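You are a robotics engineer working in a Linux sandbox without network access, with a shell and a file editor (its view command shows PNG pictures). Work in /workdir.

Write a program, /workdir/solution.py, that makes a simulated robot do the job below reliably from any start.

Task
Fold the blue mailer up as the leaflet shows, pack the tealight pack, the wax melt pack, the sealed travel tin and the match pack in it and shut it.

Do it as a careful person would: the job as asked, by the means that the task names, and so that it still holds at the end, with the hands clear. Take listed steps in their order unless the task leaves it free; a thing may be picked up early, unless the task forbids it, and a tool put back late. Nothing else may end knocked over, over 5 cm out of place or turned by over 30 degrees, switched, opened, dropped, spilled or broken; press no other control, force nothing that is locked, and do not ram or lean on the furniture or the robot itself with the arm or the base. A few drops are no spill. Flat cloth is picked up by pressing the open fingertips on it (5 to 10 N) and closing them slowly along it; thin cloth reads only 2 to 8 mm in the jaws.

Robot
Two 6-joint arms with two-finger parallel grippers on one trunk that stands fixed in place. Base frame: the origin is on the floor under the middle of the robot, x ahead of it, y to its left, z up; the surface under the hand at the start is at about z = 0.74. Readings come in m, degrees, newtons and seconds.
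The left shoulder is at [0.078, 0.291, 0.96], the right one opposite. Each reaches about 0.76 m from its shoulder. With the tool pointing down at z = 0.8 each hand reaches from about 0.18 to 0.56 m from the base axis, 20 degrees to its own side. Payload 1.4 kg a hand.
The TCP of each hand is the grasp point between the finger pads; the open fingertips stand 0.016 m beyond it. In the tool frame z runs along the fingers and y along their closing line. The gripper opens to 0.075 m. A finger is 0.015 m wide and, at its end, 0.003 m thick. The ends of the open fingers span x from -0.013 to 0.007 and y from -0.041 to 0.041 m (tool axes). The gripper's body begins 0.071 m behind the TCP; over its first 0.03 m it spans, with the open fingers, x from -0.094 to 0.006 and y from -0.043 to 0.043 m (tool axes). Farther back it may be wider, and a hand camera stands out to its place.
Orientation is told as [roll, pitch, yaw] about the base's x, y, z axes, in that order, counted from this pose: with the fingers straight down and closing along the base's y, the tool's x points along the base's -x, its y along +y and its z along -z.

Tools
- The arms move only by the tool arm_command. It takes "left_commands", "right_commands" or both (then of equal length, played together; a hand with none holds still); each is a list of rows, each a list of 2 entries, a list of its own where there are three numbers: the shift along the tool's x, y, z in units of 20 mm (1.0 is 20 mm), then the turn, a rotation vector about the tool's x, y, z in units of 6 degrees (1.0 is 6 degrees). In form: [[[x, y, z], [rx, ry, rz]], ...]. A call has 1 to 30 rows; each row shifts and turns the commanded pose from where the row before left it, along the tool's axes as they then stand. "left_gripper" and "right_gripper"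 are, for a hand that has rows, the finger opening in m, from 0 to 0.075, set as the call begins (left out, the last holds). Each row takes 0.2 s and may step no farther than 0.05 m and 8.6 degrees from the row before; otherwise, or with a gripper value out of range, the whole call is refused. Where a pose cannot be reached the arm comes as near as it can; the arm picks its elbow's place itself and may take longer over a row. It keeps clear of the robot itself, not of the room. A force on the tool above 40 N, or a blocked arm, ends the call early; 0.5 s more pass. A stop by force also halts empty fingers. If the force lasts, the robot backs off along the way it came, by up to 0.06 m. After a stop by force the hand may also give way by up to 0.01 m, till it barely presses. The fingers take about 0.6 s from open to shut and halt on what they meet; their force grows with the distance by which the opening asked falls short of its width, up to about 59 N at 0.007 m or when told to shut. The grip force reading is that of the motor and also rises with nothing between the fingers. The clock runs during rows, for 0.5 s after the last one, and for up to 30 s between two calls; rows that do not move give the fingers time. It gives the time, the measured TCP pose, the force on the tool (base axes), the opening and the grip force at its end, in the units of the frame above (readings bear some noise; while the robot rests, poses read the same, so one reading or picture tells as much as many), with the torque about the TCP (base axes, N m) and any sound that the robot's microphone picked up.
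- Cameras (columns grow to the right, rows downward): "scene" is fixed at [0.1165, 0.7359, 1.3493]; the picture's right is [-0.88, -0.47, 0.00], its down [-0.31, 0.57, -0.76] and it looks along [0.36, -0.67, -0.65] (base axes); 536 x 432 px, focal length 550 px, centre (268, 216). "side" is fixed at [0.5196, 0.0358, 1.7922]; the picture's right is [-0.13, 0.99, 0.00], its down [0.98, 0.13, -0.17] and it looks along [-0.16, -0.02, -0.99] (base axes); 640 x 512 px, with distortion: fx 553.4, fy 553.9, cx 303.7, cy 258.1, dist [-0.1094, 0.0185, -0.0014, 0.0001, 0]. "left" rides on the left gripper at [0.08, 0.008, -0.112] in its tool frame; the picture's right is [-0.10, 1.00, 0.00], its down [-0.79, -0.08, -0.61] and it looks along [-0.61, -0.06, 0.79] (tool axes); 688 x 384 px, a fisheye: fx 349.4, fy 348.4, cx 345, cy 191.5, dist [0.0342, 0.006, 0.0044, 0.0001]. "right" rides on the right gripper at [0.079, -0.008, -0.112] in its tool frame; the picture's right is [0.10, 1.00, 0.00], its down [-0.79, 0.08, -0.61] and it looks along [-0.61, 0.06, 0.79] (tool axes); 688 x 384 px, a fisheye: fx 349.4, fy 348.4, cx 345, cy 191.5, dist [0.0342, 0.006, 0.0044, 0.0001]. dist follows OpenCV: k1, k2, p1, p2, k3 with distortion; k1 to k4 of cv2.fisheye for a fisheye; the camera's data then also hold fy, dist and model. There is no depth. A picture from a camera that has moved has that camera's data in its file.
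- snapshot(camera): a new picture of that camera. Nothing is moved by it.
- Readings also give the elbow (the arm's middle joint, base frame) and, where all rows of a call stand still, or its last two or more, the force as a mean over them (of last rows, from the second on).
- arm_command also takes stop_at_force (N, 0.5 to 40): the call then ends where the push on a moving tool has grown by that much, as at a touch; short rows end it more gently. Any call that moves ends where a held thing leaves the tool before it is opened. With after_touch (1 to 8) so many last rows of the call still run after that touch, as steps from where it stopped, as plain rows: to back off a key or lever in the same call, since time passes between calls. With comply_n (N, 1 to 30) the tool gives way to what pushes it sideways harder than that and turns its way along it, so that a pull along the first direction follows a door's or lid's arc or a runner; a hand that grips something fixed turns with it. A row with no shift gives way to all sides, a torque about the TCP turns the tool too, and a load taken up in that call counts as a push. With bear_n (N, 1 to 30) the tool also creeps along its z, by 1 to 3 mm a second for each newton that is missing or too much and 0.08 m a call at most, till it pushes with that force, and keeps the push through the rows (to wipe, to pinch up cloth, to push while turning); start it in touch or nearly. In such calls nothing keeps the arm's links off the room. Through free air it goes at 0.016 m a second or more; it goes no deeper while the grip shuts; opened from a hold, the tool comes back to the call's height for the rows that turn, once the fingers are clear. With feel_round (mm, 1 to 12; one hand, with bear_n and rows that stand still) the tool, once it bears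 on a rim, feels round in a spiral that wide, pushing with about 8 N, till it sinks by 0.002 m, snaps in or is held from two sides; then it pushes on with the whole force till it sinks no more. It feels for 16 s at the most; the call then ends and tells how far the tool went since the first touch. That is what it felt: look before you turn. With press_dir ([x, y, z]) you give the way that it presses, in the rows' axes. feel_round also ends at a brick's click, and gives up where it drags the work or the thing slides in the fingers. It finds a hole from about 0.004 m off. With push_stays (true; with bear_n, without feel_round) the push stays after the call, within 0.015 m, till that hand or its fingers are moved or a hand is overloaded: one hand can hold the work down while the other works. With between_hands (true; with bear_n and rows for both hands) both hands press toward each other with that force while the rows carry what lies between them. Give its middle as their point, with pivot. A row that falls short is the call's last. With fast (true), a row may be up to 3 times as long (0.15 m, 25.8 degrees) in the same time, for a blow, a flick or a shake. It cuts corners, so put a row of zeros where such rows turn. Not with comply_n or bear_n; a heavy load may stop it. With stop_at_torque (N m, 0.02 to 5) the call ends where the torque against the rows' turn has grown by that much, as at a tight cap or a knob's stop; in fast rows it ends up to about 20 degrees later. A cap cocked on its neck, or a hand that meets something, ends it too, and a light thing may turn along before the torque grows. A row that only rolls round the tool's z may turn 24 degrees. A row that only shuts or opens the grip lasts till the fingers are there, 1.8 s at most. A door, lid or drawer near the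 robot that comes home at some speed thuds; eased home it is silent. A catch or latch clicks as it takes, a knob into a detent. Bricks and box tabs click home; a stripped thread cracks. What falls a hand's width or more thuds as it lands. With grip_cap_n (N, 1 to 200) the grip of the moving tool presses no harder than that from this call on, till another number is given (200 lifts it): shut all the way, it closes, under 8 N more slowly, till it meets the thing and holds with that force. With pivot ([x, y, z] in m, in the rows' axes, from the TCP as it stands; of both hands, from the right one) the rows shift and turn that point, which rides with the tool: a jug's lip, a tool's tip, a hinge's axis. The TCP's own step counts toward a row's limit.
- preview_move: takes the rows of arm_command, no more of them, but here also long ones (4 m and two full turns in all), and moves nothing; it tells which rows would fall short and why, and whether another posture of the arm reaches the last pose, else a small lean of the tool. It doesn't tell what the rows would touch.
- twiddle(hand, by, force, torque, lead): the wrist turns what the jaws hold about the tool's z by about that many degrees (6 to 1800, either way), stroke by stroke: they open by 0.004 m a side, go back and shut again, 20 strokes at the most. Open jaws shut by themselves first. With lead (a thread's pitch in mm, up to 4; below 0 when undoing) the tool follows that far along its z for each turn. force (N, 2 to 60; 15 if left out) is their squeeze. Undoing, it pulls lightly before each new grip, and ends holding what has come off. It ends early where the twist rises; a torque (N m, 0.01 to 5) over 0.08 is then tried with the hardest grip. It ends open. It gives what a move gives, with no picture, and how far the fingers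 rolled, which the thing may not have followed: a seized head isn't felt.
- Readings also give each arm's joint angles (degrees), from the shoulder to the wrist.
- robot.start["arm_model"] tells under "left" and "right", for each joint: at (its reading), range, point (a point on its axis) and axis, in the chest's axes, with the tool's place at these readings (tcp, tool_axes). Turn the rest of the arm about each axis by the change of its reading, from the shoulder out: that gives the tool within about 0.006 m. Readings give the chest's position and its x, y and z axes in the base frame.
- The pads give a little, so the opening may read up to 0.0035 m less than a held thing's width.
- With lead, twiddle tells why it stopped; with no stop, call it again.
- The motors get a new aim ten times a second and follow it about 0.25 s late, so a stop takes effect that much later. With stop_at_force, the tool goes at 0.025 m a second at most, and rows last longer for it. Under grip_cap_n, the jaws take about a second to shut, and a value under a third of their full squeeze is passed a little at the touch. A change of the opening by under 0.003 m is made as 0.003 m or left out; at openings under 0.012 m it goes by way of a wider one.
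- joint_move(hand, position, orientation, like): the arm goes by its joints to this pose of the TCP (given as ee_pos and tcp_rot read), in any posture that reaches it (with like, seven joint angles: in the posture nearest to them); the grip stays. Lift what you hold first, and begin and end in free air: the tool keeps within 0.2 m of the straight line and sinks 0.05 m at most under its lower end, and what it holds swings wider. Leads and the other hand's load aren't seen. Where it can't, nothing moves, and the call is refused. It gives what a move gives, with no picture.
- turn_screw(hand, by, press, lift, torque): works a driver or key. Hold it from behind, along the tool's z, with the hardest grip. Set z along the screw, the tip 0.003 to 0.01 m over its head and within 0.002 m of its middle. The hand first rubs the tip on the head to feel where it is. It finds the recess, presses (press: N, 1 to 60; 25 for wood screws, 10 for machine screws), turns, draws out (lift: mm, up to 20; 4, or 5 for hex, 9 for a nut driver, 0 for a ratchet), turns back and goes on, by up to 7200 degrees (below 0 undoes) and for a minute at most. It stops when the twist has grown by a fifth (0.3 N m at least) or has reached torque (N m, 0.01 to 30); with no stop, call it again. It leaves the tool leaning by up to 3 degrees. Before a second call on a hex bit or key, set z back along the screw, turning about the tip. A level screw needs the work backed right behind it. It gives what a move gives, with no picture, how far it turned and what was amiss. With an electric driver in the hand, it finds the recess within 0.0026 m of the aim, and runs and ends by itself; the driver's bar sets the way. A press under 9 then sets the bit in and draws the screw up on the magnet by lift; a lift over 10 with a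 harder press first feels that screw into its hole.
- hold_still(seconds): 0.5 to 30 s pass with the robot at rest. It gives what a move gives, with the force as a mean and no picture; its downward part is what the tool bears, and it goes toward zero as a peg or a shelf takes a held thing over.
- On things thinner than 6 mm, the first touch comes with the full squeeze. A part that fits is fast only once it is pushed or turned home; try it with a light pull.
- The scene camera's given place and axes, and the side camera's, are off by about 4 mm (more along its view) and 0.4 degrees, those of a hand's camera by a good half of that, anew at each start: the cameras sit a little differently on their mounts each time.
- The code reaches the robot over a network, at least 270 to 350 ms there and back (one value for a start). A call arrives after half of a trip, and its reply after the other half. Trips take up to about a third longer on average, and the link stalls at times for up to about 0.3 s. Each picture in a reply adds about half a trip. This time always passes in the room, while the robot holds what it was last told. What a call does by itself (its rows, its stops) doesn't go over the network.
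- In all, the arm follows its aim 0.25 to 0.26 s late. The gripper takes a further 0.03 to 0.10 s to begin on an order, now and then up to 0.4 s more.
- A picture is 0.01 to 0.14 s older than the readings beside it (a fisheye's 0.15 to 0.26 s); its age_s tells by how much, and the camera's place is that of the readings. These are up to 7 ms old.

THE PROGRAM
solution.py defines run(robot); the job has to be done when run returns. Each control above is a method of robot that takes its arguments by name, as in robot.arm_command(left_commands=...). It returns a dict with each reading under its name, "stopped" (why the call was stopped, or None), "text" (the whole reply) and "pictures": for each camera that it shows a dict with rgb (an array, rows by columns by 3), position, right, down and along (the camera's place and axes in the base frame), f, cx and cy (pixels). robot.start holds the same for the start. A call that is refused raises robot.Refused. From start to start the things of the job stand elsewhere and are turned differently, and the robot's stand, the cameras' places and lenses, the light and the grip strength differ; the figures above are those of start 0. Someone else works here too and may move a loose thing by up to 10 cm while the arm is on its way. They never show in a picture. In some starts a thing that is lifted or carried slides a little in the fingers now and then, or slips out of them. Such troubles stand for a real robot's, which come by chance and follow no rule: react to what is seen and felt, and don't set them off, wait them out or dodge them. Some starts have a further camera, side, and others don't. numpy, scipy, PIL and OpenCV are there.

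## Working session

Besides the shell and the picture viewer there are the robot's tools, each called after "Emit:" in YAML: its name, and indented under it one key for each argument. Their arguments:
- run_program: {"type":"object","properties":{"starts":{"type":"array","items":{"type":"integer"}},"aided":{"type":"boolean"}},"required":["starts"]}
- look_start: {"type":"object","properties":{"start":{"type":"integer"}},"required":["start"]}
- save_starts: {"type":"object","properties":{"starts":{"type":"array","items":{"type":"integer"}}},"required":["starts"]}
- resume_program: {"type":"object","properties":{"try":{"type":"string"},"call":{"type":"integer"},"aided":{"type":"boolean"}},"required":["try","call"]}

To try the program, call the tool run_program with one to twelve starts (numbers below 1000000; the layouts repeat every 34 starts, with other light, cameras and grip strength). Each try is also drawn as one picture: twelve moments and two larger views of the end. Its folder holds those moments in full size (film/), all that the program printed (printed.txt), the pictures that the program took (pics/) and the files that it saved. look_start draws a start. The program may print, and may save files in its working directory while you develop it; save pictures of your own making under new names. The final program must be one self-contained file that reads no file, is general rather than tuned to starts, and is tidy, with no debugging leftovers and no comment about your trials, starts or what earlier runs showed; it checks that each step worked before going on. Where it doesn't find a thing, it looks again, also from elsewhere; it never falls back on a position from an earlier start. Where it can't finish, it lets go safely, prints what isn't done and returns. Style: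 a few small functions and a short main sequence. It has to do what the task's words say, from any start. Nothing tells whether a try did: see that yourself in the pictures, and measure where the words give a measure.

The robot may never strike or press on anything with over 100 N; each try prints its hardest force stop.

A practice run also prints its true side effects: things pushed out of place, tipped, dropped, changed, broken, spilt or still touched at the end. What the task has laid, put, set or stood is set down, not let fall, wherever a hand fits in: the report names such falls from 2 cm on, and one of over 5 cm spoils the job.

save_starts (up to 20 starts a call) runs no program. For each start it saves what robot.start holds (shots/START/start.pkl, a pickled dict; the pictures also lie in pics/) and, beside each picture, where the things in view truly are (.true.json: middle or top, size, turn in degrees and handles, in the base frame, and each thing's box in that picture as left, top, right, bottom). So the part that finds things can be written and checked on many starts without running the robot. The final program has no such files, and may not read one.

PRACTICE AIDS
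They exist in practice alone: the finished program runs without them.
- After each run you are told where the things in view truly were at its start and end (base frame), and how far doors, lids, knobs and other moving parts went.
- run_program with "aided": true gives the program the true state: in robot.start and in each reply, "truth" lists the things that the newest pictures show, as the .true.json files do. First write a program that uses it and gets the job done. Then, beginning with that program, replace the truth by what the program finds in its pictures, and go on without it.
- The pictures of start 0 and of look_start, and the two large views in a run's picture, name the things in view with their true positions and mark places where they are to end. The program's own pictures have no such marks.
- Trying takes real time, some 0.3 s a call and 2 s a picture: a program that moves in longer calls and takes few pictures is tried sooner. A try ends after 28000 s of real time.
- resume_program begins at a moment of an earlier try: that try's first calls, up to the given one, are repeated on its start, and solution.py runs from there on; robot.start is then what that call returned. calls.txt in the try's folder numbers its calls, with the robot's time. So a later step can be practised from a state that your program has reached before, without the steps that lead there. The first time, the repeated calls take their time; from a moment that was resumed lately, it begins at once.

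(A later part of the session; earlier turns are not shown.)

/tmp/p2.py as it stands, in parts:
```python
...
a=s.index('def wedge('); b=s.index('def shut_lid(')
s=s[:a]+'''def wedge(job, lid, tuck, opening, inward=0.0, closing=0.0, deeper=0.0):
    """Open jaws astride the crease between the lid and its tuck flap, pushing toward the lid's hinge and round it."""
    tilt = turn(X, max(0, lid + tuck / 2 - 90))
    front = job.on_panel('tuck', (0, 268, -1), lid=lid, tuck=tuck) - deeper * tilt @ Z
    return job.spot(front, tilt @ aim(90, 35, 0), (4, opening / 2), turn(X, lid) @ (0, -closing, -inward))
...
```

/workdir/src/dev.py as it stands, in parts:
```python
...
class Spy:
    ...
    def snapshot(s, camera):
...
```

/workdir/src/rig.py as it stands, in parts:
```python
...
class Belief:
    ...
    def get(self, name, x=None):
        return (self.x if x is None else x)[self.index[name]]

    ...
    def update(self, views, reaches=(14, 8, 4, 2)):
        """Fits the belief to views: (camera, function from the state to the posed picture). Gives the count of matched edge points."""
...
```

```bash
cd /workdir; grep -c joint_move runs/087_start*/calls.txt; ls runs/087_start113/pics | wc -l; ls runs/087_start113/pics | sed -n '95,150p' | tr '\n' ' '; cat tools/pics.py tools/lastin.py
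```

```text
runs/087_start105/calls.txt:0
runs/087_start106/calls.txt:0
runs/087_start107/calls.txt:0
runs/087_start108/calls.txt:8
runs/087_start109/calls.txt:0
runs/087_start110/calls.txt:0
runs/087_start111/calls.txt:0
runs/087_start112/calls.txt:0
runs/087_start113/calls.txt:8
runs/087_start114/calls.txt:0
runs/087_start115/calls.txt:0
runs/087_start116/calls.txt:0
368
120_scene.json 120_scene.png 147_left.json 147_left.png 148_right.json 148_right.png 149_scene.json 149_scene.png 158_left.json 158_left.png 159_right.json 159_right.png 160_scene.json 160_scene.png 176_left.json 176_left.png 177_right.json 177_right.png 178_scene.json 178_scene.png 181_left.json 181_left.png 182_right.json 182_right.png 183_scene.json 183_scene.png 191_left.json 191_left.png 192_right.json 192_right.png 193_scene.json 193_scene.png 196_left.json 196_left.png 197_right.json 197_right.png 198_scene.json 198_scene.png 216_left.json 216_left.png 217_right.json 217_right.png 218_scene.json 218_scene.png 227_left.json 227_left.png 228_right.json 228_right.png 229_scene.json 229_scene.png 235_left.json 235_left.png 236_right.json 236_right.png 237_scene.json 237_scene.png """pics.py cols scale RUN.START first last [camera] -> montage of the program's pictures by call number"""
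import sys,glob,cv2,numpy as np,json,os
cols,sc=int(sys.argv[1]),float(sys.argv[2]); r,s=sys.argv[3].split('.'); a,b=int(sys.argv[4]),int(sys.argv[5]); cam=sys.argv[6] if len(sys.argv)>6 else ''
d='/workdir/runs/%03d_start%s/pics/'%(int(r),s); ims=[]
for f in sorted(glob.glob(d+'*%s.png'%cam)):
    n=int(os.path.basename(f).split('_')[0])
    if a<=n<=b:
        im=cv2.resize(cv2.imread(f),None,fx=sc,fy=sc,interpolation=cv2.INTER_AREA); cv2.putText(im,os.path.basename(f)[:-4],(4,16),0,0.55,(0,0,255),2); ims.append(im)
h,w=max(i.shape[0] for i in ims),max(i.shape[1] for i in ims)
ims=[cv2.copyMakeBorder(i,0,h-i.shape[0],0,w-i.shape[1],0) for i in ims]; ims+=[ims[0]*0]*(-len(ims)%cols)
cv2.imwrite('/workdir/view/a.png',np.vstack([np.hstack(ims[k:k+cols]) for k in range(0,len(ims),cols)])); print(len(ims))
"""lastin.py RUN [k] [camera] -> montage of the k-th last picture of a camera in each start"""
import sys,glob,cv2,numpy as np
r=int(sys.argv[1]); k=int(sys.argv[2]); cam=sys.argv[3]; ims=[]
for d in sorted(glob.glob('/workdir/runs/%03d_start*'%r)):
    f=sorted(glob.glob(d+'/pics/*_%s.png'%cam))[-k]
    im=cv2.imread(f); im=np.uint8(255*(im/255.)**0.7); im=cv2.resize(im,(516,288),interpolation=cv2.INTER_AREA)
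    cv2.putText(im,d.split('start')[-1]+' '+f.split('/')[-1][:-4],(4,16),0,0.55,(0,0,255),2); ims.append(im)
ims+=[ims[0]*0]*(-len(ims)%3)
cv2.imwrite('/workdir/view/a.png',np.vstack([np.hstack(ims[k:k+3]) for k in range(0,len(ims),3)]))
```

```bash
cd /workdir && ls runs/087_start113/pics/*.png | xargs -n1 basename | sed 's/.png//' | sort -n | tr '\n' ' ' | cut -c1000-2200; echo; python3 tools/pics.py 4 0.66 087.113 318 425
```

```text
t 348_scene 351_left 358_left 359_scene 367_left 371_left 379_left 380_scene 388_left 392_right 400_right 401_scene 409_right 413_right 423_right 426_right 433_right 434_scene 442_right 445_left 446_right 447_scene 450_left 451_right 452_scene 459_left 460_right 461_scene 463_left 464_right 465_scene 470_left 471_right 472_scene 485_left 486_right 487_scene 489_left 490_right 491_scene 501_left 502_right 503_scene 516_left 517_right 518_scene 524_left 525_right 526_scene 528_left 529_right 530_scene 551_left 552_right 553_scene 554_side 559_left 560_right 561_scene 562_side 568_left 569_right 570_scene 571_side 576_left 577_right 578_scene 579_side 585_left 586_right 587_scene 588_side 593_left 594_right 595_scene 596_side 602_left 603_right 604_scene 605_side 

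24
```

View /workdir/view/a.png

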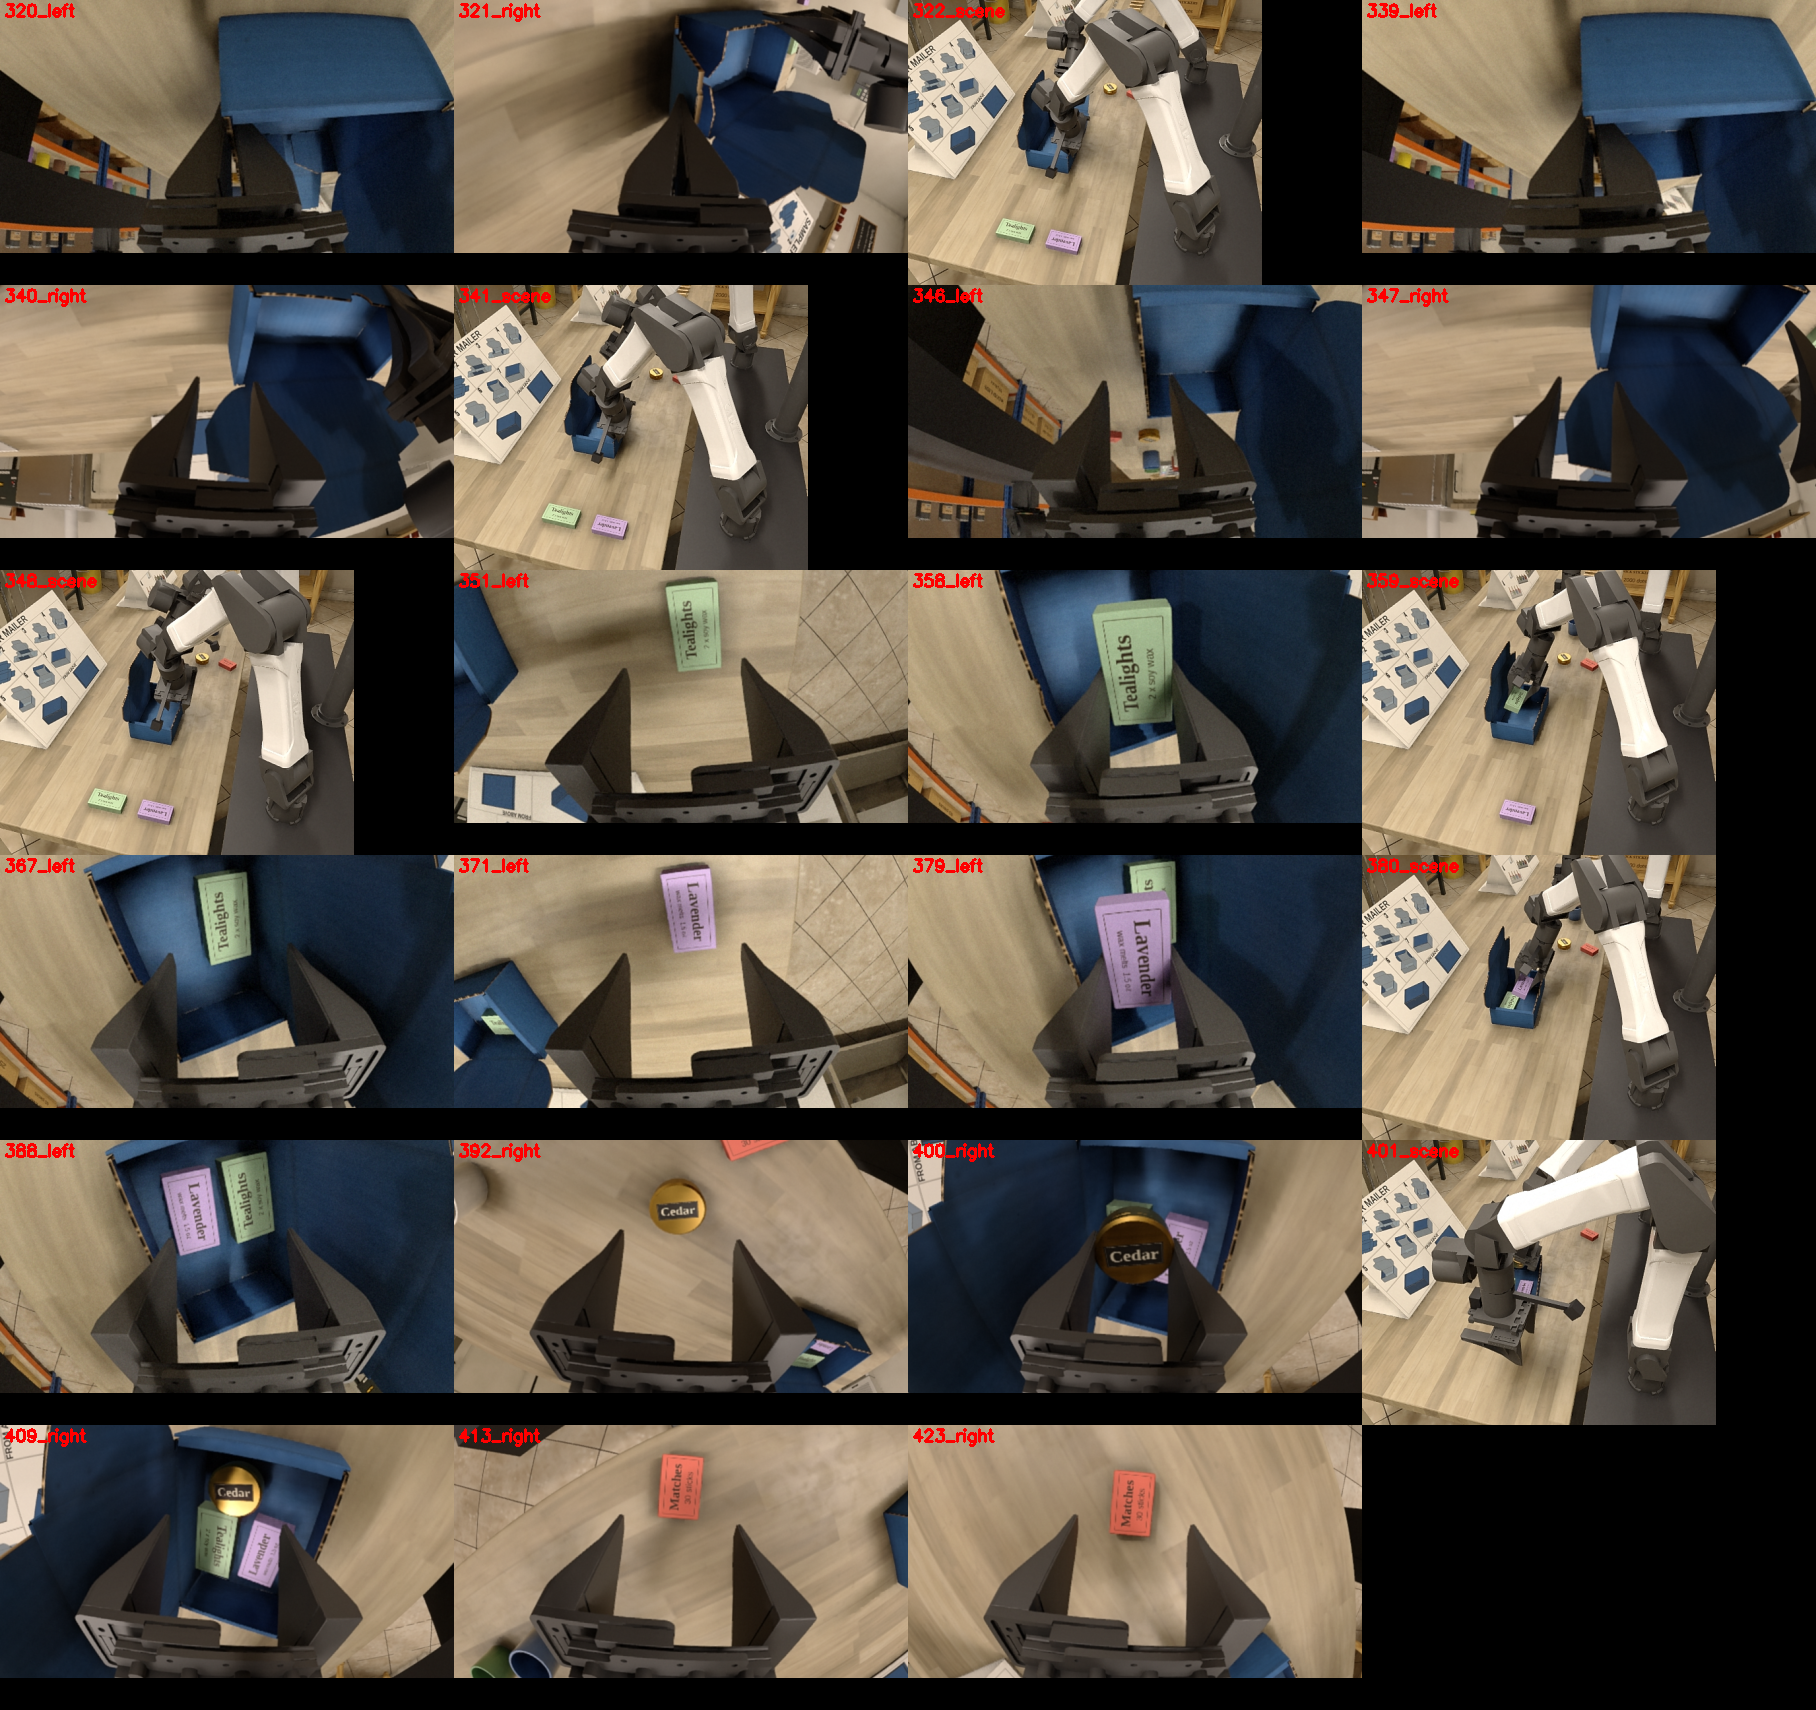

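```bash
cd /workdir && python3 tools/pics.py 5 0.56 087.113 433 531; python3 - <<'E'
import cv2,numpy as np
im=cv2.imread('/workdir/view/a.png'); cv2.imwrite('/workdir/view/a.png',np.uint8(255*(im/255.)**0.75)); print(im.shape)
E
```

```text
40
(1936, 1925, 3)
```

View /workdir/view/a.png

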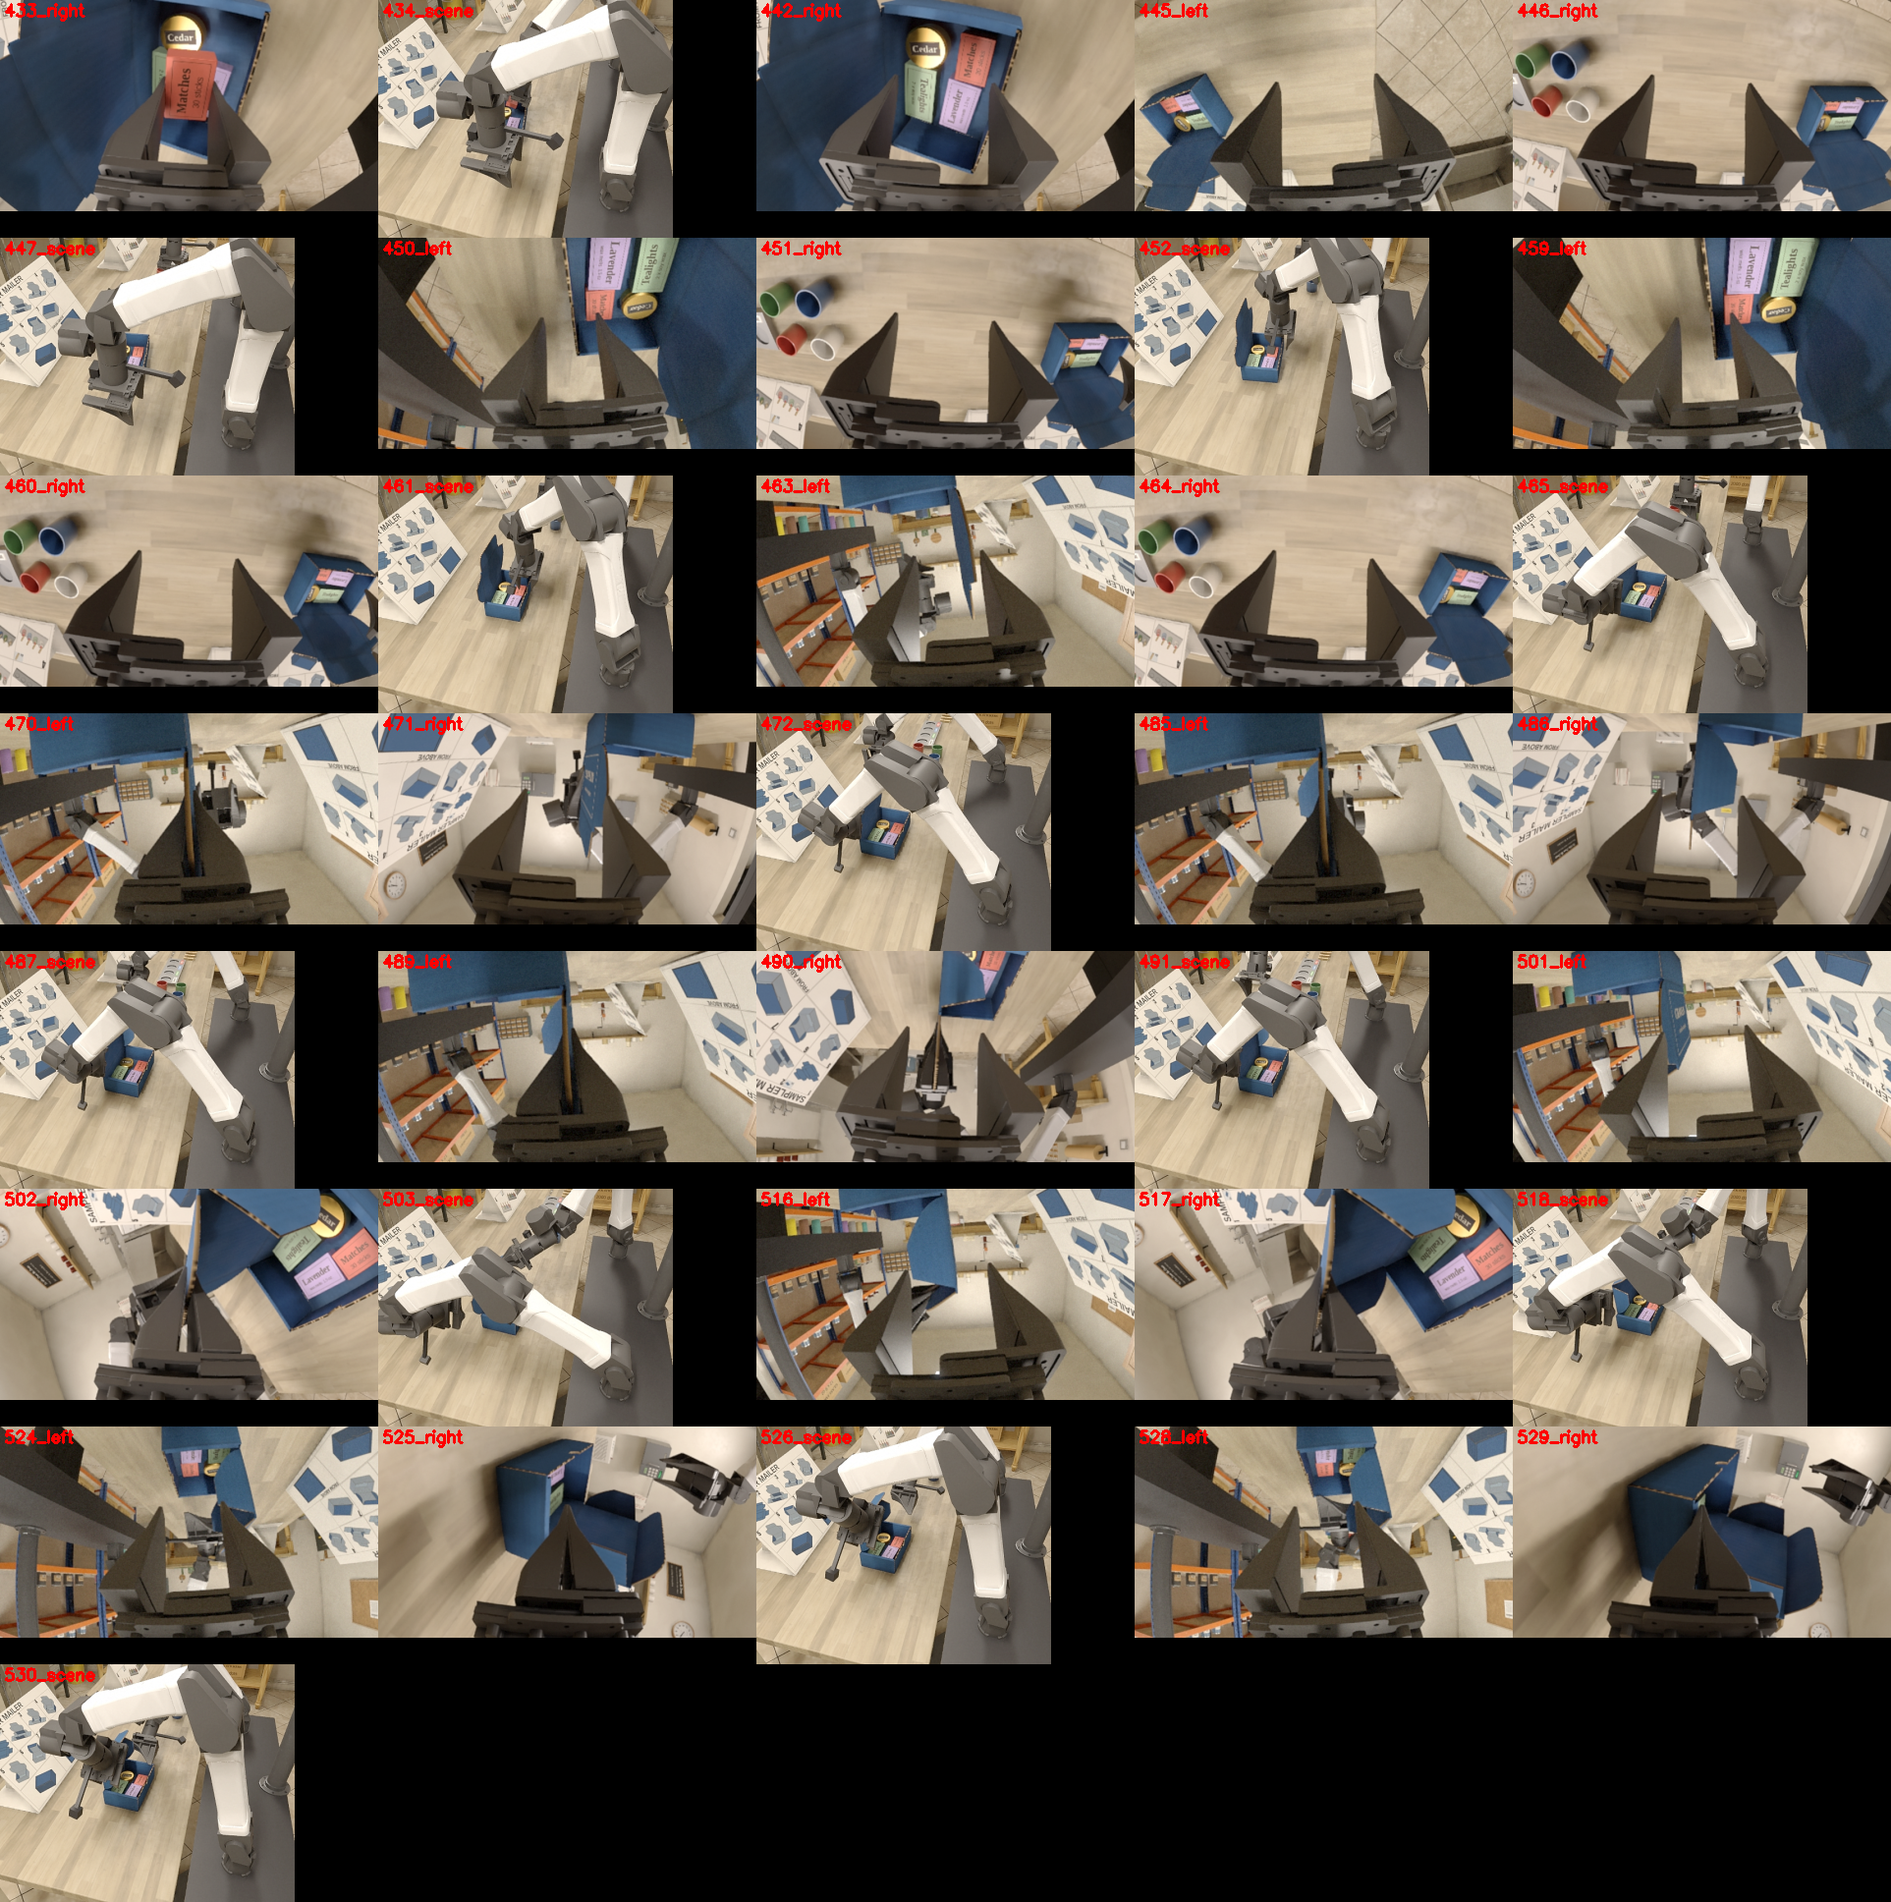

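```bash
cd /workdir && sed -n 488,525p runs/087_start113/calls.txt | tr '\n' ';'; cat > solution.py <<'E'
import numpy as np
def run(robot):
    T = {}
    for cam in ('scene', 'side', 'left', 'right'):
        r = robot.snapshot(camera=cam)
        T.update({t['name']: t for t in r.get('truth') or []})
    for k, t in T.items():
        if 'cup' not in k and 'ear' not in k and 'wall top' not in k and 'inner' not in k:
            print(k, t.get('centre') or t.get('top'), t.get('yaw'), t.get('tilt'), t.get('now'))
    s = robot.start
    print({k: s[k] for k in ('clock', 'left_ee_pos', 'left_tcp_rot', 'left_grip_width', 'right_ee_pos')})
E
```

```text
488 890.7 s arm_command;489 891.0 s snapshot;490 891.5 s snapshot;491 892.0 s snapshot;492 895.3 s arm_command;493 899.0 s arm_command;494 900.2 s arm_command;495 901.5 s arm_command;496 902.7 s arm_command;497 904.0 s arm_command;498 905.1 s arm_command;499 906.4 s arm_command;500 908.0 s arm_command;501 910.9 s arm_command;502 912.5 s arm_command;503 913.8 s arm_command;504 915.2 s arm_command;505 916.7 s arm_command;506 917.9 s arm_command;507 921.0 s arm_command;508 922.2 s arm_command;509 926.9 s arm_command;510 933.1 s arm_command;511 936.7 s arm_command;512 937.0 s snapshot;513 937.6 s snapshot;514 938.0 s snapshot;515 938.5 s snapshot;516 941.1 s arm_command;517 942.2 s joint_move;518 943.2 s arm_command;519 944.3 s joint_move;520 944.6 s snapshot;521 945.1 s snapshot;522 945.6 s snapshot;523 946.1 s snapshot;524 951.0 s arm_command;525 954.3 s arm_command;
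```

Emit:
resume_program:
  try: "087_start113"
  call: 506
  aided: true

```text
start 113: the program ran to its end; ended at 920 s after 4 calls; force stops 0; side effects: sampler box lid is still touched; sampler box flap is still touched; picture: runs/088_start113/film.png
truly, at the start (base frame, m): blue mailer middle [0.422, -0.116, 0.741], turned -1.0 degrees; tealight pack middle [0.351, 0.283, 0.749], turned 172.0 degrees; blue mailer inside top [0.422, -0.112, 0.743], turned -1.0 degrees; wax melt pack middle [0.283, 0.164, 0.749], turned -119.0 degrees; sealed travel tin middle [0.34, -0.34, 0.75], turned 129.0 degrees; match pack middle [0.246, -0.329, 0.748], turned 150.0 degrees; blue mailer left front ear middle [0.305, -0.202, 0.741], turned to -0.0 degrees (shut 90.0, open 0.0); blue mailer left lid wing middle [0.321, 0.06, 0.741], turned to 0.0 degrees (shut 90.0, open 0.0); blue mailer left back ear middle [0.307, -0.028, 0.741], turned to 0.0 degrees (shut 90.0, open 0.0); blue mailer front wall middle [0.421, -0.204, 0.741], turned to 0.0 degrees (shut 90.0, open 0.0); blue mailer left outer wall middle [0.3, -0.115, 0.741], turned to -0.0 degrees (shut 90.0, open 0.0); blue mailer left wall top middle [0.267, -0.115, 0.741], turned to 0.0 degrees (shut 90.0, open 0.0); blue mailer left inner wall middle [0.236, -0.114, 0.741], turned to 0.0 degrees (shut 90.0, open 0.0); blue mailer lid middle [0.424, 0.058, 0.741], turned to -0.0 degrees (shut 90.0, open 0.0); blue mailer back wall middle [0.423, -0.028, 0.741], turned to -0.0 degrees (shut 90.0, open 0.0); blue mailer tuck flap middle [0.425, 0.141, 0.741], turned to -0.0 degrees (shut 90.0, open 0.0)
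truly, at the end (base frame, m): blue mailer middle [0.413, 0.005, 0.741], turned -87.0 degrees; wax melt pack middle [0.374, 0.035, 0.752], turned -87.0 degrees; match pack middle [0.377, -0.036, 0.751], turned -86.0 degrees; blue mailer tuck flap middle [0.367, 0.003, 0.816], turned to 119.2 degrees (shut 90.0, open 0.0); blue mailer lid middle [0.417, 0.005, 0.82], turned to 67.5 degrees (shut 90.0, open 0.0); blue mailer front wall middle [0.354, 0.002, 0.77], turned to 89.6 degrees (shut 90.0, open 0.0); blue mailer left lid wing middle [0.404, 0.087, 0.801], turned to 89.4 degrees (shut 90.0, open 0.0); blue mailer right lid wing middle [0.412, -0.077, 0.801], turned to 90.8 degrees (shut 90.0, open 0.0); blue mailer left wall top middle [0.409, 0.095, 0.8], turned to 80.4 degrees (shut 90.0, open 0.0); blue mailer left front ear middle [0.376, 0.093, 0.769], turned to 89.6 degrees (shut 90.0, open 0.0); blue mailer right wall top middle [0.417, -0.085, 0.8], turned to 80.7 degrees (shut 90.0, open 0.0); blue mailer left inner wall middle [0.409, 0.091, 0.772], turned to 98.8 degrees (shut 90.0, open 0.0); blue mailer right front ear middle [0.384, -0.087, 0.769], turned to 89.6 degrees (shut 90.0, open 0.0); blue mailer right inner wall middle [0.417, -0.081, 0.772], turned to 98.5 degrees (shut 90.0, open 0.0); blue mailer left outer wall middle [0.408, 0.098, 0.771], turned to 89.6 degrees (shut 90.0, open 0.0); blue mailer back wall middle [0.471, 0.008, 0.771], turned to 91.2 degrees (shut 90.0, open 0.0)
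truly, parts that move: blue mailer left front ear turns from 90 (shut) to 0 (open) degrees: -0 at the start, -13.5 to 166.9 on the way, 89.6 at the end; blue mailer left lid wing turns from 90 (shut) to 0 (open) degrees: 0 at the start, -1.3 to 172 on the way, 89.4 at the end; blue mailer left back ear turns from 90 (shut) to 0 (open) degrees: 0 at the start, -27.9 to 172 on the way, 89.5 at the end; blue mailer front wall turns from 90 (shut) to 0 (open) degrees: 0 at the start, 0 to 141.2 on the way, 89.6 at the end; blue mailer left outer wall turns from 90 (shut) to 0 (open) degrees: -0 at the start, -0 to 90.7 on the way, 89.6 at the end; blue mailer left wall top turns from 90 (shut) to 0 (open) degrees: 0 at the start, 0 to 98.8 on the way, 80.4 at the end; blue mailer left inner wall turns from 90 (shut) to 0 (open) degrees: 0 at the start, 0 to 111.4 on the way, 98.8 at the end; blue mailer lid turns from 90 (shut) to 0 (open) degrees: -0 at the start, -11.4 to 67.5 on the way, 67.5 at the end
blue mailer [0.413, 0.005, 0.741] -87.0 0 None
tealight pack [0.419, 0.046, 0.752] 101.0 0 None
blue mailer inside [0.417, 0.005, 0.743] -87.0 None None
wax melt pack [0.374, 0.035, 0.752] -87.0 0 None
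sealed travel tin [0.433, -0.033, 0.753] -160.0 0 None
match pack [0.377, -0.036, 0.751] -86.0 0 None
blue mailer tuck flap [0.367, 0.003, 0.816] None None 119.2
blue mailer lid [0.417, 0.005, 0.82] None None 67.5
blue mailer front wall [0.354, 0.002, 0.77] None None 89.6
blue mailer left lid wing [0.404, 0.087, 0.801] None None 89.4
blue mailer right lid wing [0.412, -0.077, 0.801] None None 90.8
blue mailer left outer wall [0.408, 0.098, 0.771] None None 89.6
blue mailer back wall [0.471, 0.008, 0.771] None None 91.2
{'clock': 917.9, 'left_ee_pos': [0.3647, -0.0027, 0.8429], 'left_tcp_rot': [51.1, -26.3, -118.7], 'left_grip_width': 0.0403, 'right_ee_pos': [0.3448, -0.169, 0.8327]}
```

```bash
cd /workdir; cat > solution.py <<'E'
import numpy as np
def run(robot):
    T = {}
    for cam in ('scene', 'side'):
        r = robot.snapshot(camera=cam)
        T.update({t['name']: t for t in r.get('truth') or []})
    m = T['blue mailer']; a = np.radians(m['yaw']); R = np.array([[np.cos(a), np.sin(a)], [-np.sin(a), np.cos(a)]])
    print('mailer', m['centre'], m['yaw'], m['tilt'], {k[12:]: t['now'] for k, t in T.items() if k[12:] in ('lid', 'tuck flap')})
    print([(k[:4], (R @ np.subtract(t['centre'], m['centre'])[:2] * 1000).round().tolist()) for k, t in T.items() if k.endswith(('pack', 'tin'))])
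    s = robot.start
    print({k: s[k] for k in ('clock', 'left_ee_pos', 'left_grip_width', 'right_ee_pos')})
E
```

```text
(no output)
```

Emit:
resume_program:
  try: "087_start113"
  call: 500
  aided: true

```text
start 113: the program ran to its end; ended at 909 s after 2 calls; force stops 0; side effects: sampler box lid is still touched; sampler box flap is still touched; sampler box right roll is still touched; picture: runs/089_start113/film.png
truly, at the start (base frame, m): blue mailer middle [0.422, -0.116, 0.741], turned -1.0 degrees; tealight pack middle [0.351, 0.283, 0.749], turned 172.0 degrees; blue mailer inside top [0.422, -0.112, 0.743], turned -1.0 degrees; wax melt pack middle [0.283, 0.164, 0.749], turned -119.0 degrees; sealed travel tin middle [0.34, -0.34, 0.75], turned 129.0 degrees; match pack middle [0.246, -0.329, 0.748], turned 150.0 degrees; blue mailer left front ear middle [0.305, -0.202, 0.741], turned to -0.0 degrees (shut 90.0, open 0.0); blue mailer left lid wing middle [0.321, 0.06, 0.741], turned to 0.0 degrees (shut 90.0, open 0.0); blue mailer left back ear middle [0.307, -0.028, 0.741], turned to 0.0 degrees (shut 90.0, open 0.0); blue mailer front wall middle [0.421, -0.204, 0.741], turned to 0.0 degrees (shut 90.0, open 0.0); blue mailer left outer wall middle [0.3, -0.115, 0.741], turned to -0.0 degrees (shut 90.0, open 0.0); blue mailer left wall top middle [0.267, -0.115, 0.741], turned to 0.0 degrees (shut 90.0, open 0.0); blue mailer left inner wall middle [0.236, -0.114, 0.741], turned to 0.0 degrees (shut 90.0, open 0.0); blue mailer lid middle [0.424, 0.058, 0.741], turned to -0.0 degrees (shut 90.0, open 0.0); blue mailer back wall middle [0.423, -0.028, 0.741], turned to -0.0 degrees (shut 90.0, open 0.0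); blue mailer tuck flap middle [0.425, 0.141, 0.741], turned to -0.0 degrees (shut 90.0, open 0.0)
truly, at the end (base frame, m): blue mailer middle [0.411, 0.003, 0.741], turned -93.0 degrees; tealight pack middle [0.447, 0.024, 0.752], turned 87.0 degrees; blue mailer inside top [0.415, 0.003, 0.743], turned -93.0 degrees; wax melt pack middle [0.394, 0.03, 0.752], turned -97.0 degrees; sealed travel tin middle [0.438, -0.043, 0.753], turned -172.0 degrees; match pack middle [0.384, -0.036, 0.751], turned -94.0 degrees; blue mailer tuck flap middle [0.381, 0.005, 0.857], turned to 119.0 degrees (shut 90.0, open 0.0); blue mailer lid middle [0.429, 0.002, 0.84], turned to 44.1 degrees (shut 90.0, open 0.0); blue mailer right wall top middle [0.405, -0.086, 0.8], turned to 80.7 degrees (shut 90.0, open 0.0); blue mailer right lid wing middle [0.408, -0.078, 0.826], turned to 90.9 degrees (shut 90.0, open 0.0); blue mailer right inner wall middle [0.405, -0.082, 0.772], turned to 98.5 degrees (shut 90.0, open 0.0); blue mailer right outer wall middle [0.405, -0.09, 0.771], turned to 90.5 degrees (shut 90.0, open 0.0); blue mailer right back ear middle [0.438, -0.088, 0.769], turned to 90.9 degrees (shut 90.0, open 0.0); blue mailer left lid wing middle [0.418, 0.085, 0.826], turned to 89.5 degrees (shut 90.0, open 0.0); blue mailer front wall middle [0.351, 0.007, 0.77], turned to 89.6 degrees (shut 90.0, open 0.0); blue mailer left wall top middle [0.416, 0.093, 0.8], turned to 80.4 degrees (shut 90.0, open 0.0)
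truly, parts that move: blue mailer left front ear turns from 90 (shut) to 0 (open) degrees: -0 at the start, -13.5 to 166.9 on the way, 89.5 at the end; blue mailer left lid wing turns from 90 (shut) to 0 (open) degrees: 0 at the start, -1.3 to 172 on the way, 89.5 at the end; blue mailer left back ear turns from 90 (shut) to 0 (open) degrees: 0 at the start, -27.9 to 172 on the way, 89.5 at the end; blue mailer front wall turns from 90 (shut) to 0 (open) degrees: 0 at the start, 0 to 141.2 on the way, 89.6 at the end; blue mailer left outer wall turns from 90 (shut) to 0 (open) degrees: -0 at the start, -0 to 90.7 on the way, 89.6 at the end; blue mailer left wall top turns from 90 (shut) to 0 (open) degrees: 0 at the start, 0 to 98.8 on the way, 80.4 at the end; blue mailer left inner wall turns from 90 (shut) to 0 (open) degrees: 0 at the start, 0 to 111.4 on the way, 98.8 at the end; blue mailer lid turns from 90 (shut) to 0 (open) degrees: -0 at the start, -11.4 to 44.1 on the way, 44.1 at the end
mailer [0.411, 0.003, 0.741] -93.0 0 {'tuck flap': 119.0, 'lid': 44.1}
[('teal', [-23.0, 35.0]), ('wax ', [-26.0, -18.0]), ('seal', [45.0, 29.0]), ('matc', [40.0, -25.0])]
{'clock': 908.0, 'left_ee_pos': [0.3915, -0.0004, 0.8769], 'left_grip_width': 0.0401, 'right_ee_pos': [0.3563, -0.0829, 0.8055]}
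```

Emit:
resume_program:
  try: "087_start113"
  call: 501
  aided: true

```text
start 113: the program ran to its end; ended at 912 s after 2 calls; force stops 0; side effects: sampler box lid is still touched; sampler box flap is still touched; picture: runs/090_start113/film.png
truly, at the start (base frame, m): blue mailer middle [0.422, -0.116, 0.741], turned -1.0 degrees; tealight pack middle [0.351, 0.283, 0.749], turned 172.0 degrees; blue mailer inside top [0.422, -0.112, 0.743], turned -1.0 degrees; wax melt pack middle [0.283, 0.164, 0.749], turned -119.0 degrees; sealed travel tin middle [0.34, -0.34, 0.75], turned 129.0 degrees; match pack middle [0.246, -0.329, 0.748], turned 150.0 degrees; blue mailer left front ear middle [0.305, -0.202, 0.741], turned to -0.0 degrees (shut 90.0, open 0.0); blue mailer left lid wing middle [0.321, 0.06, 0.741], turned to 0.0 degrees (shut 90.0, open 0.0); blue mailer left back ear middle [0.307, -0.028, 0.741], turned to 0.0 degrees (shut 90.0, open 0.0); blue mailer front wall middle [0.421, -0.204, 0.741], turned to 0.0 degrees (shut 90.0, open 0.0); blue mailer left outer wall middle [0.3, -0.115, 0.741], turned to -0.0 degrees (shut 90.0, open 0.0); blue mailer left wall top middle [0.267, -0.115, 0.741], turned to 0.0 degrees (shut 90.0, open 0.0); blue mailer left inner wall middle [0.236, -0.114, 0.741], turned to 0.0 degrees (shut 90.0, open 0.0); blue mailer lid middle [0.424, 0.058, 0.741], turned to -0.0 degrees (shut 90.0, open 0.0); blue mailer back wall middle [0.423, -0.028, 0.741], turned to -0.0 degrees (shut 90.0, open 0.0); blue mailer tuck flap middle [0.425, 0.141, 0.741], turned to -0.0 degrees (shut 90.0, open 0.0)
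truly, at the end (base frame, m): blue mailer middle [0.411, 0.003, 0.741], turned -93.0 degrees; tealight pack middle [0.448, 0.024, 0.752], turned 87.0 degrees; wax melt pack middle [0.394, 0.03, 0.752], turned -97.0 degrees; match pack middle [0.384, -0.036, 0.751], turned -94.0 degrees; blue mailer tuck flap middle [0.381, 0.005, 0.857], turned to 119.0 degrees (shut 90.0, open 0.0); blue mailer lid middle [0.429, 0.002, 0.84], turned to 44.0 degrees (shut 90.0, open 0.0); blue mailer left lid wing middle [0.418, 0.085, 0.826], turned to 89.5 degrees (shut 90.0, open 0.0); blue mailer right lid wing middle [0.408, -0.078, 0.826], turned to 90.9 degrees (shut 90.0, open 0.0); blue mailer front wall middle [0.352, 0.007, 0.77], turned to 89.6 degrees (shut 90.0, open 0.0); blue mailer right wall top middle [0.405, -0.087, 0.8], turned to 80.7 degrees (shut 90.0, open 0.0); blue mailer left wall top middle [0.416, 0.093, 0.8], turned to 80.4 degrees (shut 90.0, open 0.0); blue mailer right front ear middle [0.372, -0.085, 0.769], turned to 89.5 degrees (shut 90.0, open 0.0); blue mailer right outer wall middle [0.405, -0.09, 0.771], turned to 89.6 degrees (shut 90.0, open 0.0); blue mailer right inner wall middle [0.406, -0.083, 0.772], turned to 98.5 degrees (shut 90.0, open 0.0); blue mailer back wall middle [0.469, 0.0, 0.771], turned to 90.7 degrees (shut 90.0, open 0.0); blue mailer left inner wall middle [0.416, 0.089, 0.772], turned to 98.8 degrees (shut 90.0, open 0.0)
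truly, parts that move: blue mailer left front ear turns from 90 (shut) to 0 (open) degrees: -0 at the start, -0 to -0 on the way, -0 at the end; blue mailer left lid wing turns from 90 (shut) to 0 (open) degrees: 0 at the start, 0 to 89.5 on the way, 89.5 at the end; blue mailer left back ear turns from 90 (shut) to 0 (open) degrees: 0 at the start, 0 to 0 on the way, 0 at the end; blue mailer front wall turns from 90 (shut) to 0 (open) degrees: 0 at the start, 0 to 89.6 on the way, 89.6 at the end; blue mailer left outer wall turns from 90 (shut) to 0 (open) degrees: -0 at the start, -0 to -0 on the way, -0 at the end; blue mailer left wall top turns from 90 (shut) to 0 (open) degrees: 0 at the start, 0 to 80.4 on the way, 80.4 at the end; blue mailer left inner wall turns from 90 (shut) to 0 (open) degrees: 0 at the start, 0 to 98.8 on the way, 98.8 at the end; blue mailer lid turns from 90 (shut) to 0 (open) degrees: -0 at the start, -0 to 44 on the way, 44 at the end
mailer [0.411, 0.003, 0.741] -93.0 0 {'tuck flap': 119.0, 'lid': 44.0}
[('teal', [-23.0, 36.0]), ('wax ', [-26.0, -18.0]), ('matc', [40.0, -25.0])]
{'clock': 910.9, 'left_ee_pos': [0.3905, -0.0016, 0.8766], 'left_grip_width': 0.0401, 'right_ee_pos': [0.3443, -0.1684, 0.8328]}
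```

Emit:
resume_program:
  try: "087_start113"
  call: 503
  aided: true

```text
start 113: the program ran to its end; ended at 915 s after 2 calls; force stops 0; side effects: sampler box lid is still touched; sampler box flap is still touched; picture: runs/091_start113/film.png
truly, at the start (base frame, m): blue mailer middle [0.422, -0.116, 0.741], turned -1.0 degrees; tealight pack middle [0.351, 0.283, 0.749], turned 172.0 degrees; blue mailer inside top [0.422, -0.112, 0.743], turned -1.0 degrees; wax melt pack middle [0.283, 0.164, 0.749], turned -119.0 degrees; sealed travel tin middle [0.34, -0.34, 0.75], turned 129.0 degrees; match pack middle [0.246, -0.329, 0.748], turned 150.0 degrees; blue mailer left front ear middle [0.305, -0.202, 0.741], turned to -0.0 degrees (shut 90.0, open 0.0); blue mailer left lid wing middle [0.321, 0.06, 0.741], turned to 0.0 degrees (shut 90.0, open 0.0); blue mailer left back ear middle [0.307, -0.028, 0.741], turned to 0.0 degrees (shut 90.0, open 0.0); blue mailer front wall middle [0.421, -0.204, 0.741], turned to 0.0 degrees (shut 90.0, open 0.0); blue mailer left outer wall middle [0.3, -0.115, 0.741], turned to -0.0 degrees (shut 90.0, open 0.0); blue mailer left wall top middle [0.267, -0.115, 0.741], turned to 0.0 degrees (shut 90.0, open 0.0); blue mailer left inner wall middle [0.236, -0.114, 0.741], turned to 0.0 degrees (shut 90.0, open 0.0); blue mailer lid middle [0.424, 0.058, 0.741], turned to -0.0 degrees (shut 90.0, open 0.0); blue mailer back wall middle [0.423, -0.028, 0.741], turned to -0.0 degrees (shut 90.0, open 0.0); blue mailer tuck flap middle [0.425, 0.141, 0.741], turned to -0.0 degrees (shut 90.0, open 0.0)
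truly, at the end (base frame, m): blue mailer middle [0.413, 0.002, 0.741], turned -93.0 degrees; tealight pack middle [0.449, 0.023, 0.752], turned 87.0 degrees; wax melt pack middle [0.396, 0.029, 0.752], turned -97.0 degrees; match pack middle [0.385, -0.037, 0.751], turned -94.0 degrees; blue mailer tuck flap middle [0.372, 0.004, 0.836], turned to 118.7 degrees (shut 90.0, open 0.0); blue mailer lid middle [0.422, 0.002, 0.83], turned to 56.3 degrees (shut 90.0, open 0.0); blue mailer front wall middle [0.354, 0.006, 0.77], turned to 89.6 degrees (shut 90.0, open 0.0); blue mailer left lid wing middle [0.414, 0.084, 0.813], turned to 89.5 degrees (shut 90.0, open 0.0); blue mailer right lid wing middle [0.405, -0.079, 0.813], turned to 90.9 degrees (shut 90.0, open 0.0); blue mailer left wall top middle [0.418, 0.092, 0.8], turned to 80.4 degrees (shut 90.0, open 0.0); blue mailer right wall top middle [0.408, -0.088, 0.8], turned to 80.7 degrees (shut 90.0, open 0.0); blue mailer right front ear middle [0.375, -0.086, 0.769], turned to 89.5 degrees (shut 90.0, open 0.0); blue mailer left inner wall middle [0.418, 0.088, 0.772], turned to 98.8 degrees (shut 90.0, open 0.0); blue mailer left front ear middle [0.385, 0.094, 0.769], turned to 89.5 degrees (shut 90.0, open 0.0); blue mailer right outer wall middle [0.408, -0.091, 0.771], turned to 89.6 degrees (shut 90.0, open 0.0); blue mailer back wall middle [0.471, -0.001, 0.771], turned to 91.1 degrees (shut 90.0, open 0.0)
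truly, parts that move: blue mailer left front ear turns from 90 (shut) to 0 (open) degrees: -0 at the start, -0 to 89.5 on the way, 89.5 at the end; blue mailer left lid wing turns from 90 (shut) to 0 (open) degrees: 0 at the start, 0 to 89.5 on the way, 89.5 at the end; blue mailer left back ear turns from 90 (shut) to 0 (open) degrees: 0 at the start, 0 to 0 on the way, 0 at the end; blue mailer front wall turns from 90 (shut) to 0 (open) degrees: 0 at the start, 0 to 89.6 on the way, 89.6 at the end; blue mailer left outer wall turns from 90 (shut) to 0 (open) degrees: -0 at the start, -0 to -0 on the way, -0 at the end; blue mailer left wall top turns from 90 (shut) to 0 (open) degrees: 0 at the start, 0 to 80.4 on the way, 80.4 at the end; blue mailer left inner wall turns from 90 (shut) to 0 (open) degrees: 0 at the start, 0 to 98.8 on the way, 98.8 at the end; blue mailer lid turns from 90 (shut) to 0 (open) degrees: -0 at the start, -0 to 56.3 on the way, 56.3 at the end
mailer [0.413, 0.002, 0.741] -93.0 0 {'tuck flap': 118.7, 'lid': 56.3}
[('teal', [-23.0, 35.0]), ('wax ', [-26.0, -18.0]), ('matc', [40.0, -26.0])]
{'clock': 913.8, 'left_ee_pos': [0.3778, -0.0016, 0.8613], 'left_grip_width': 0.0403, 'right_ee_pos': [0.3447, -0.1689, 0.8326]}
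```

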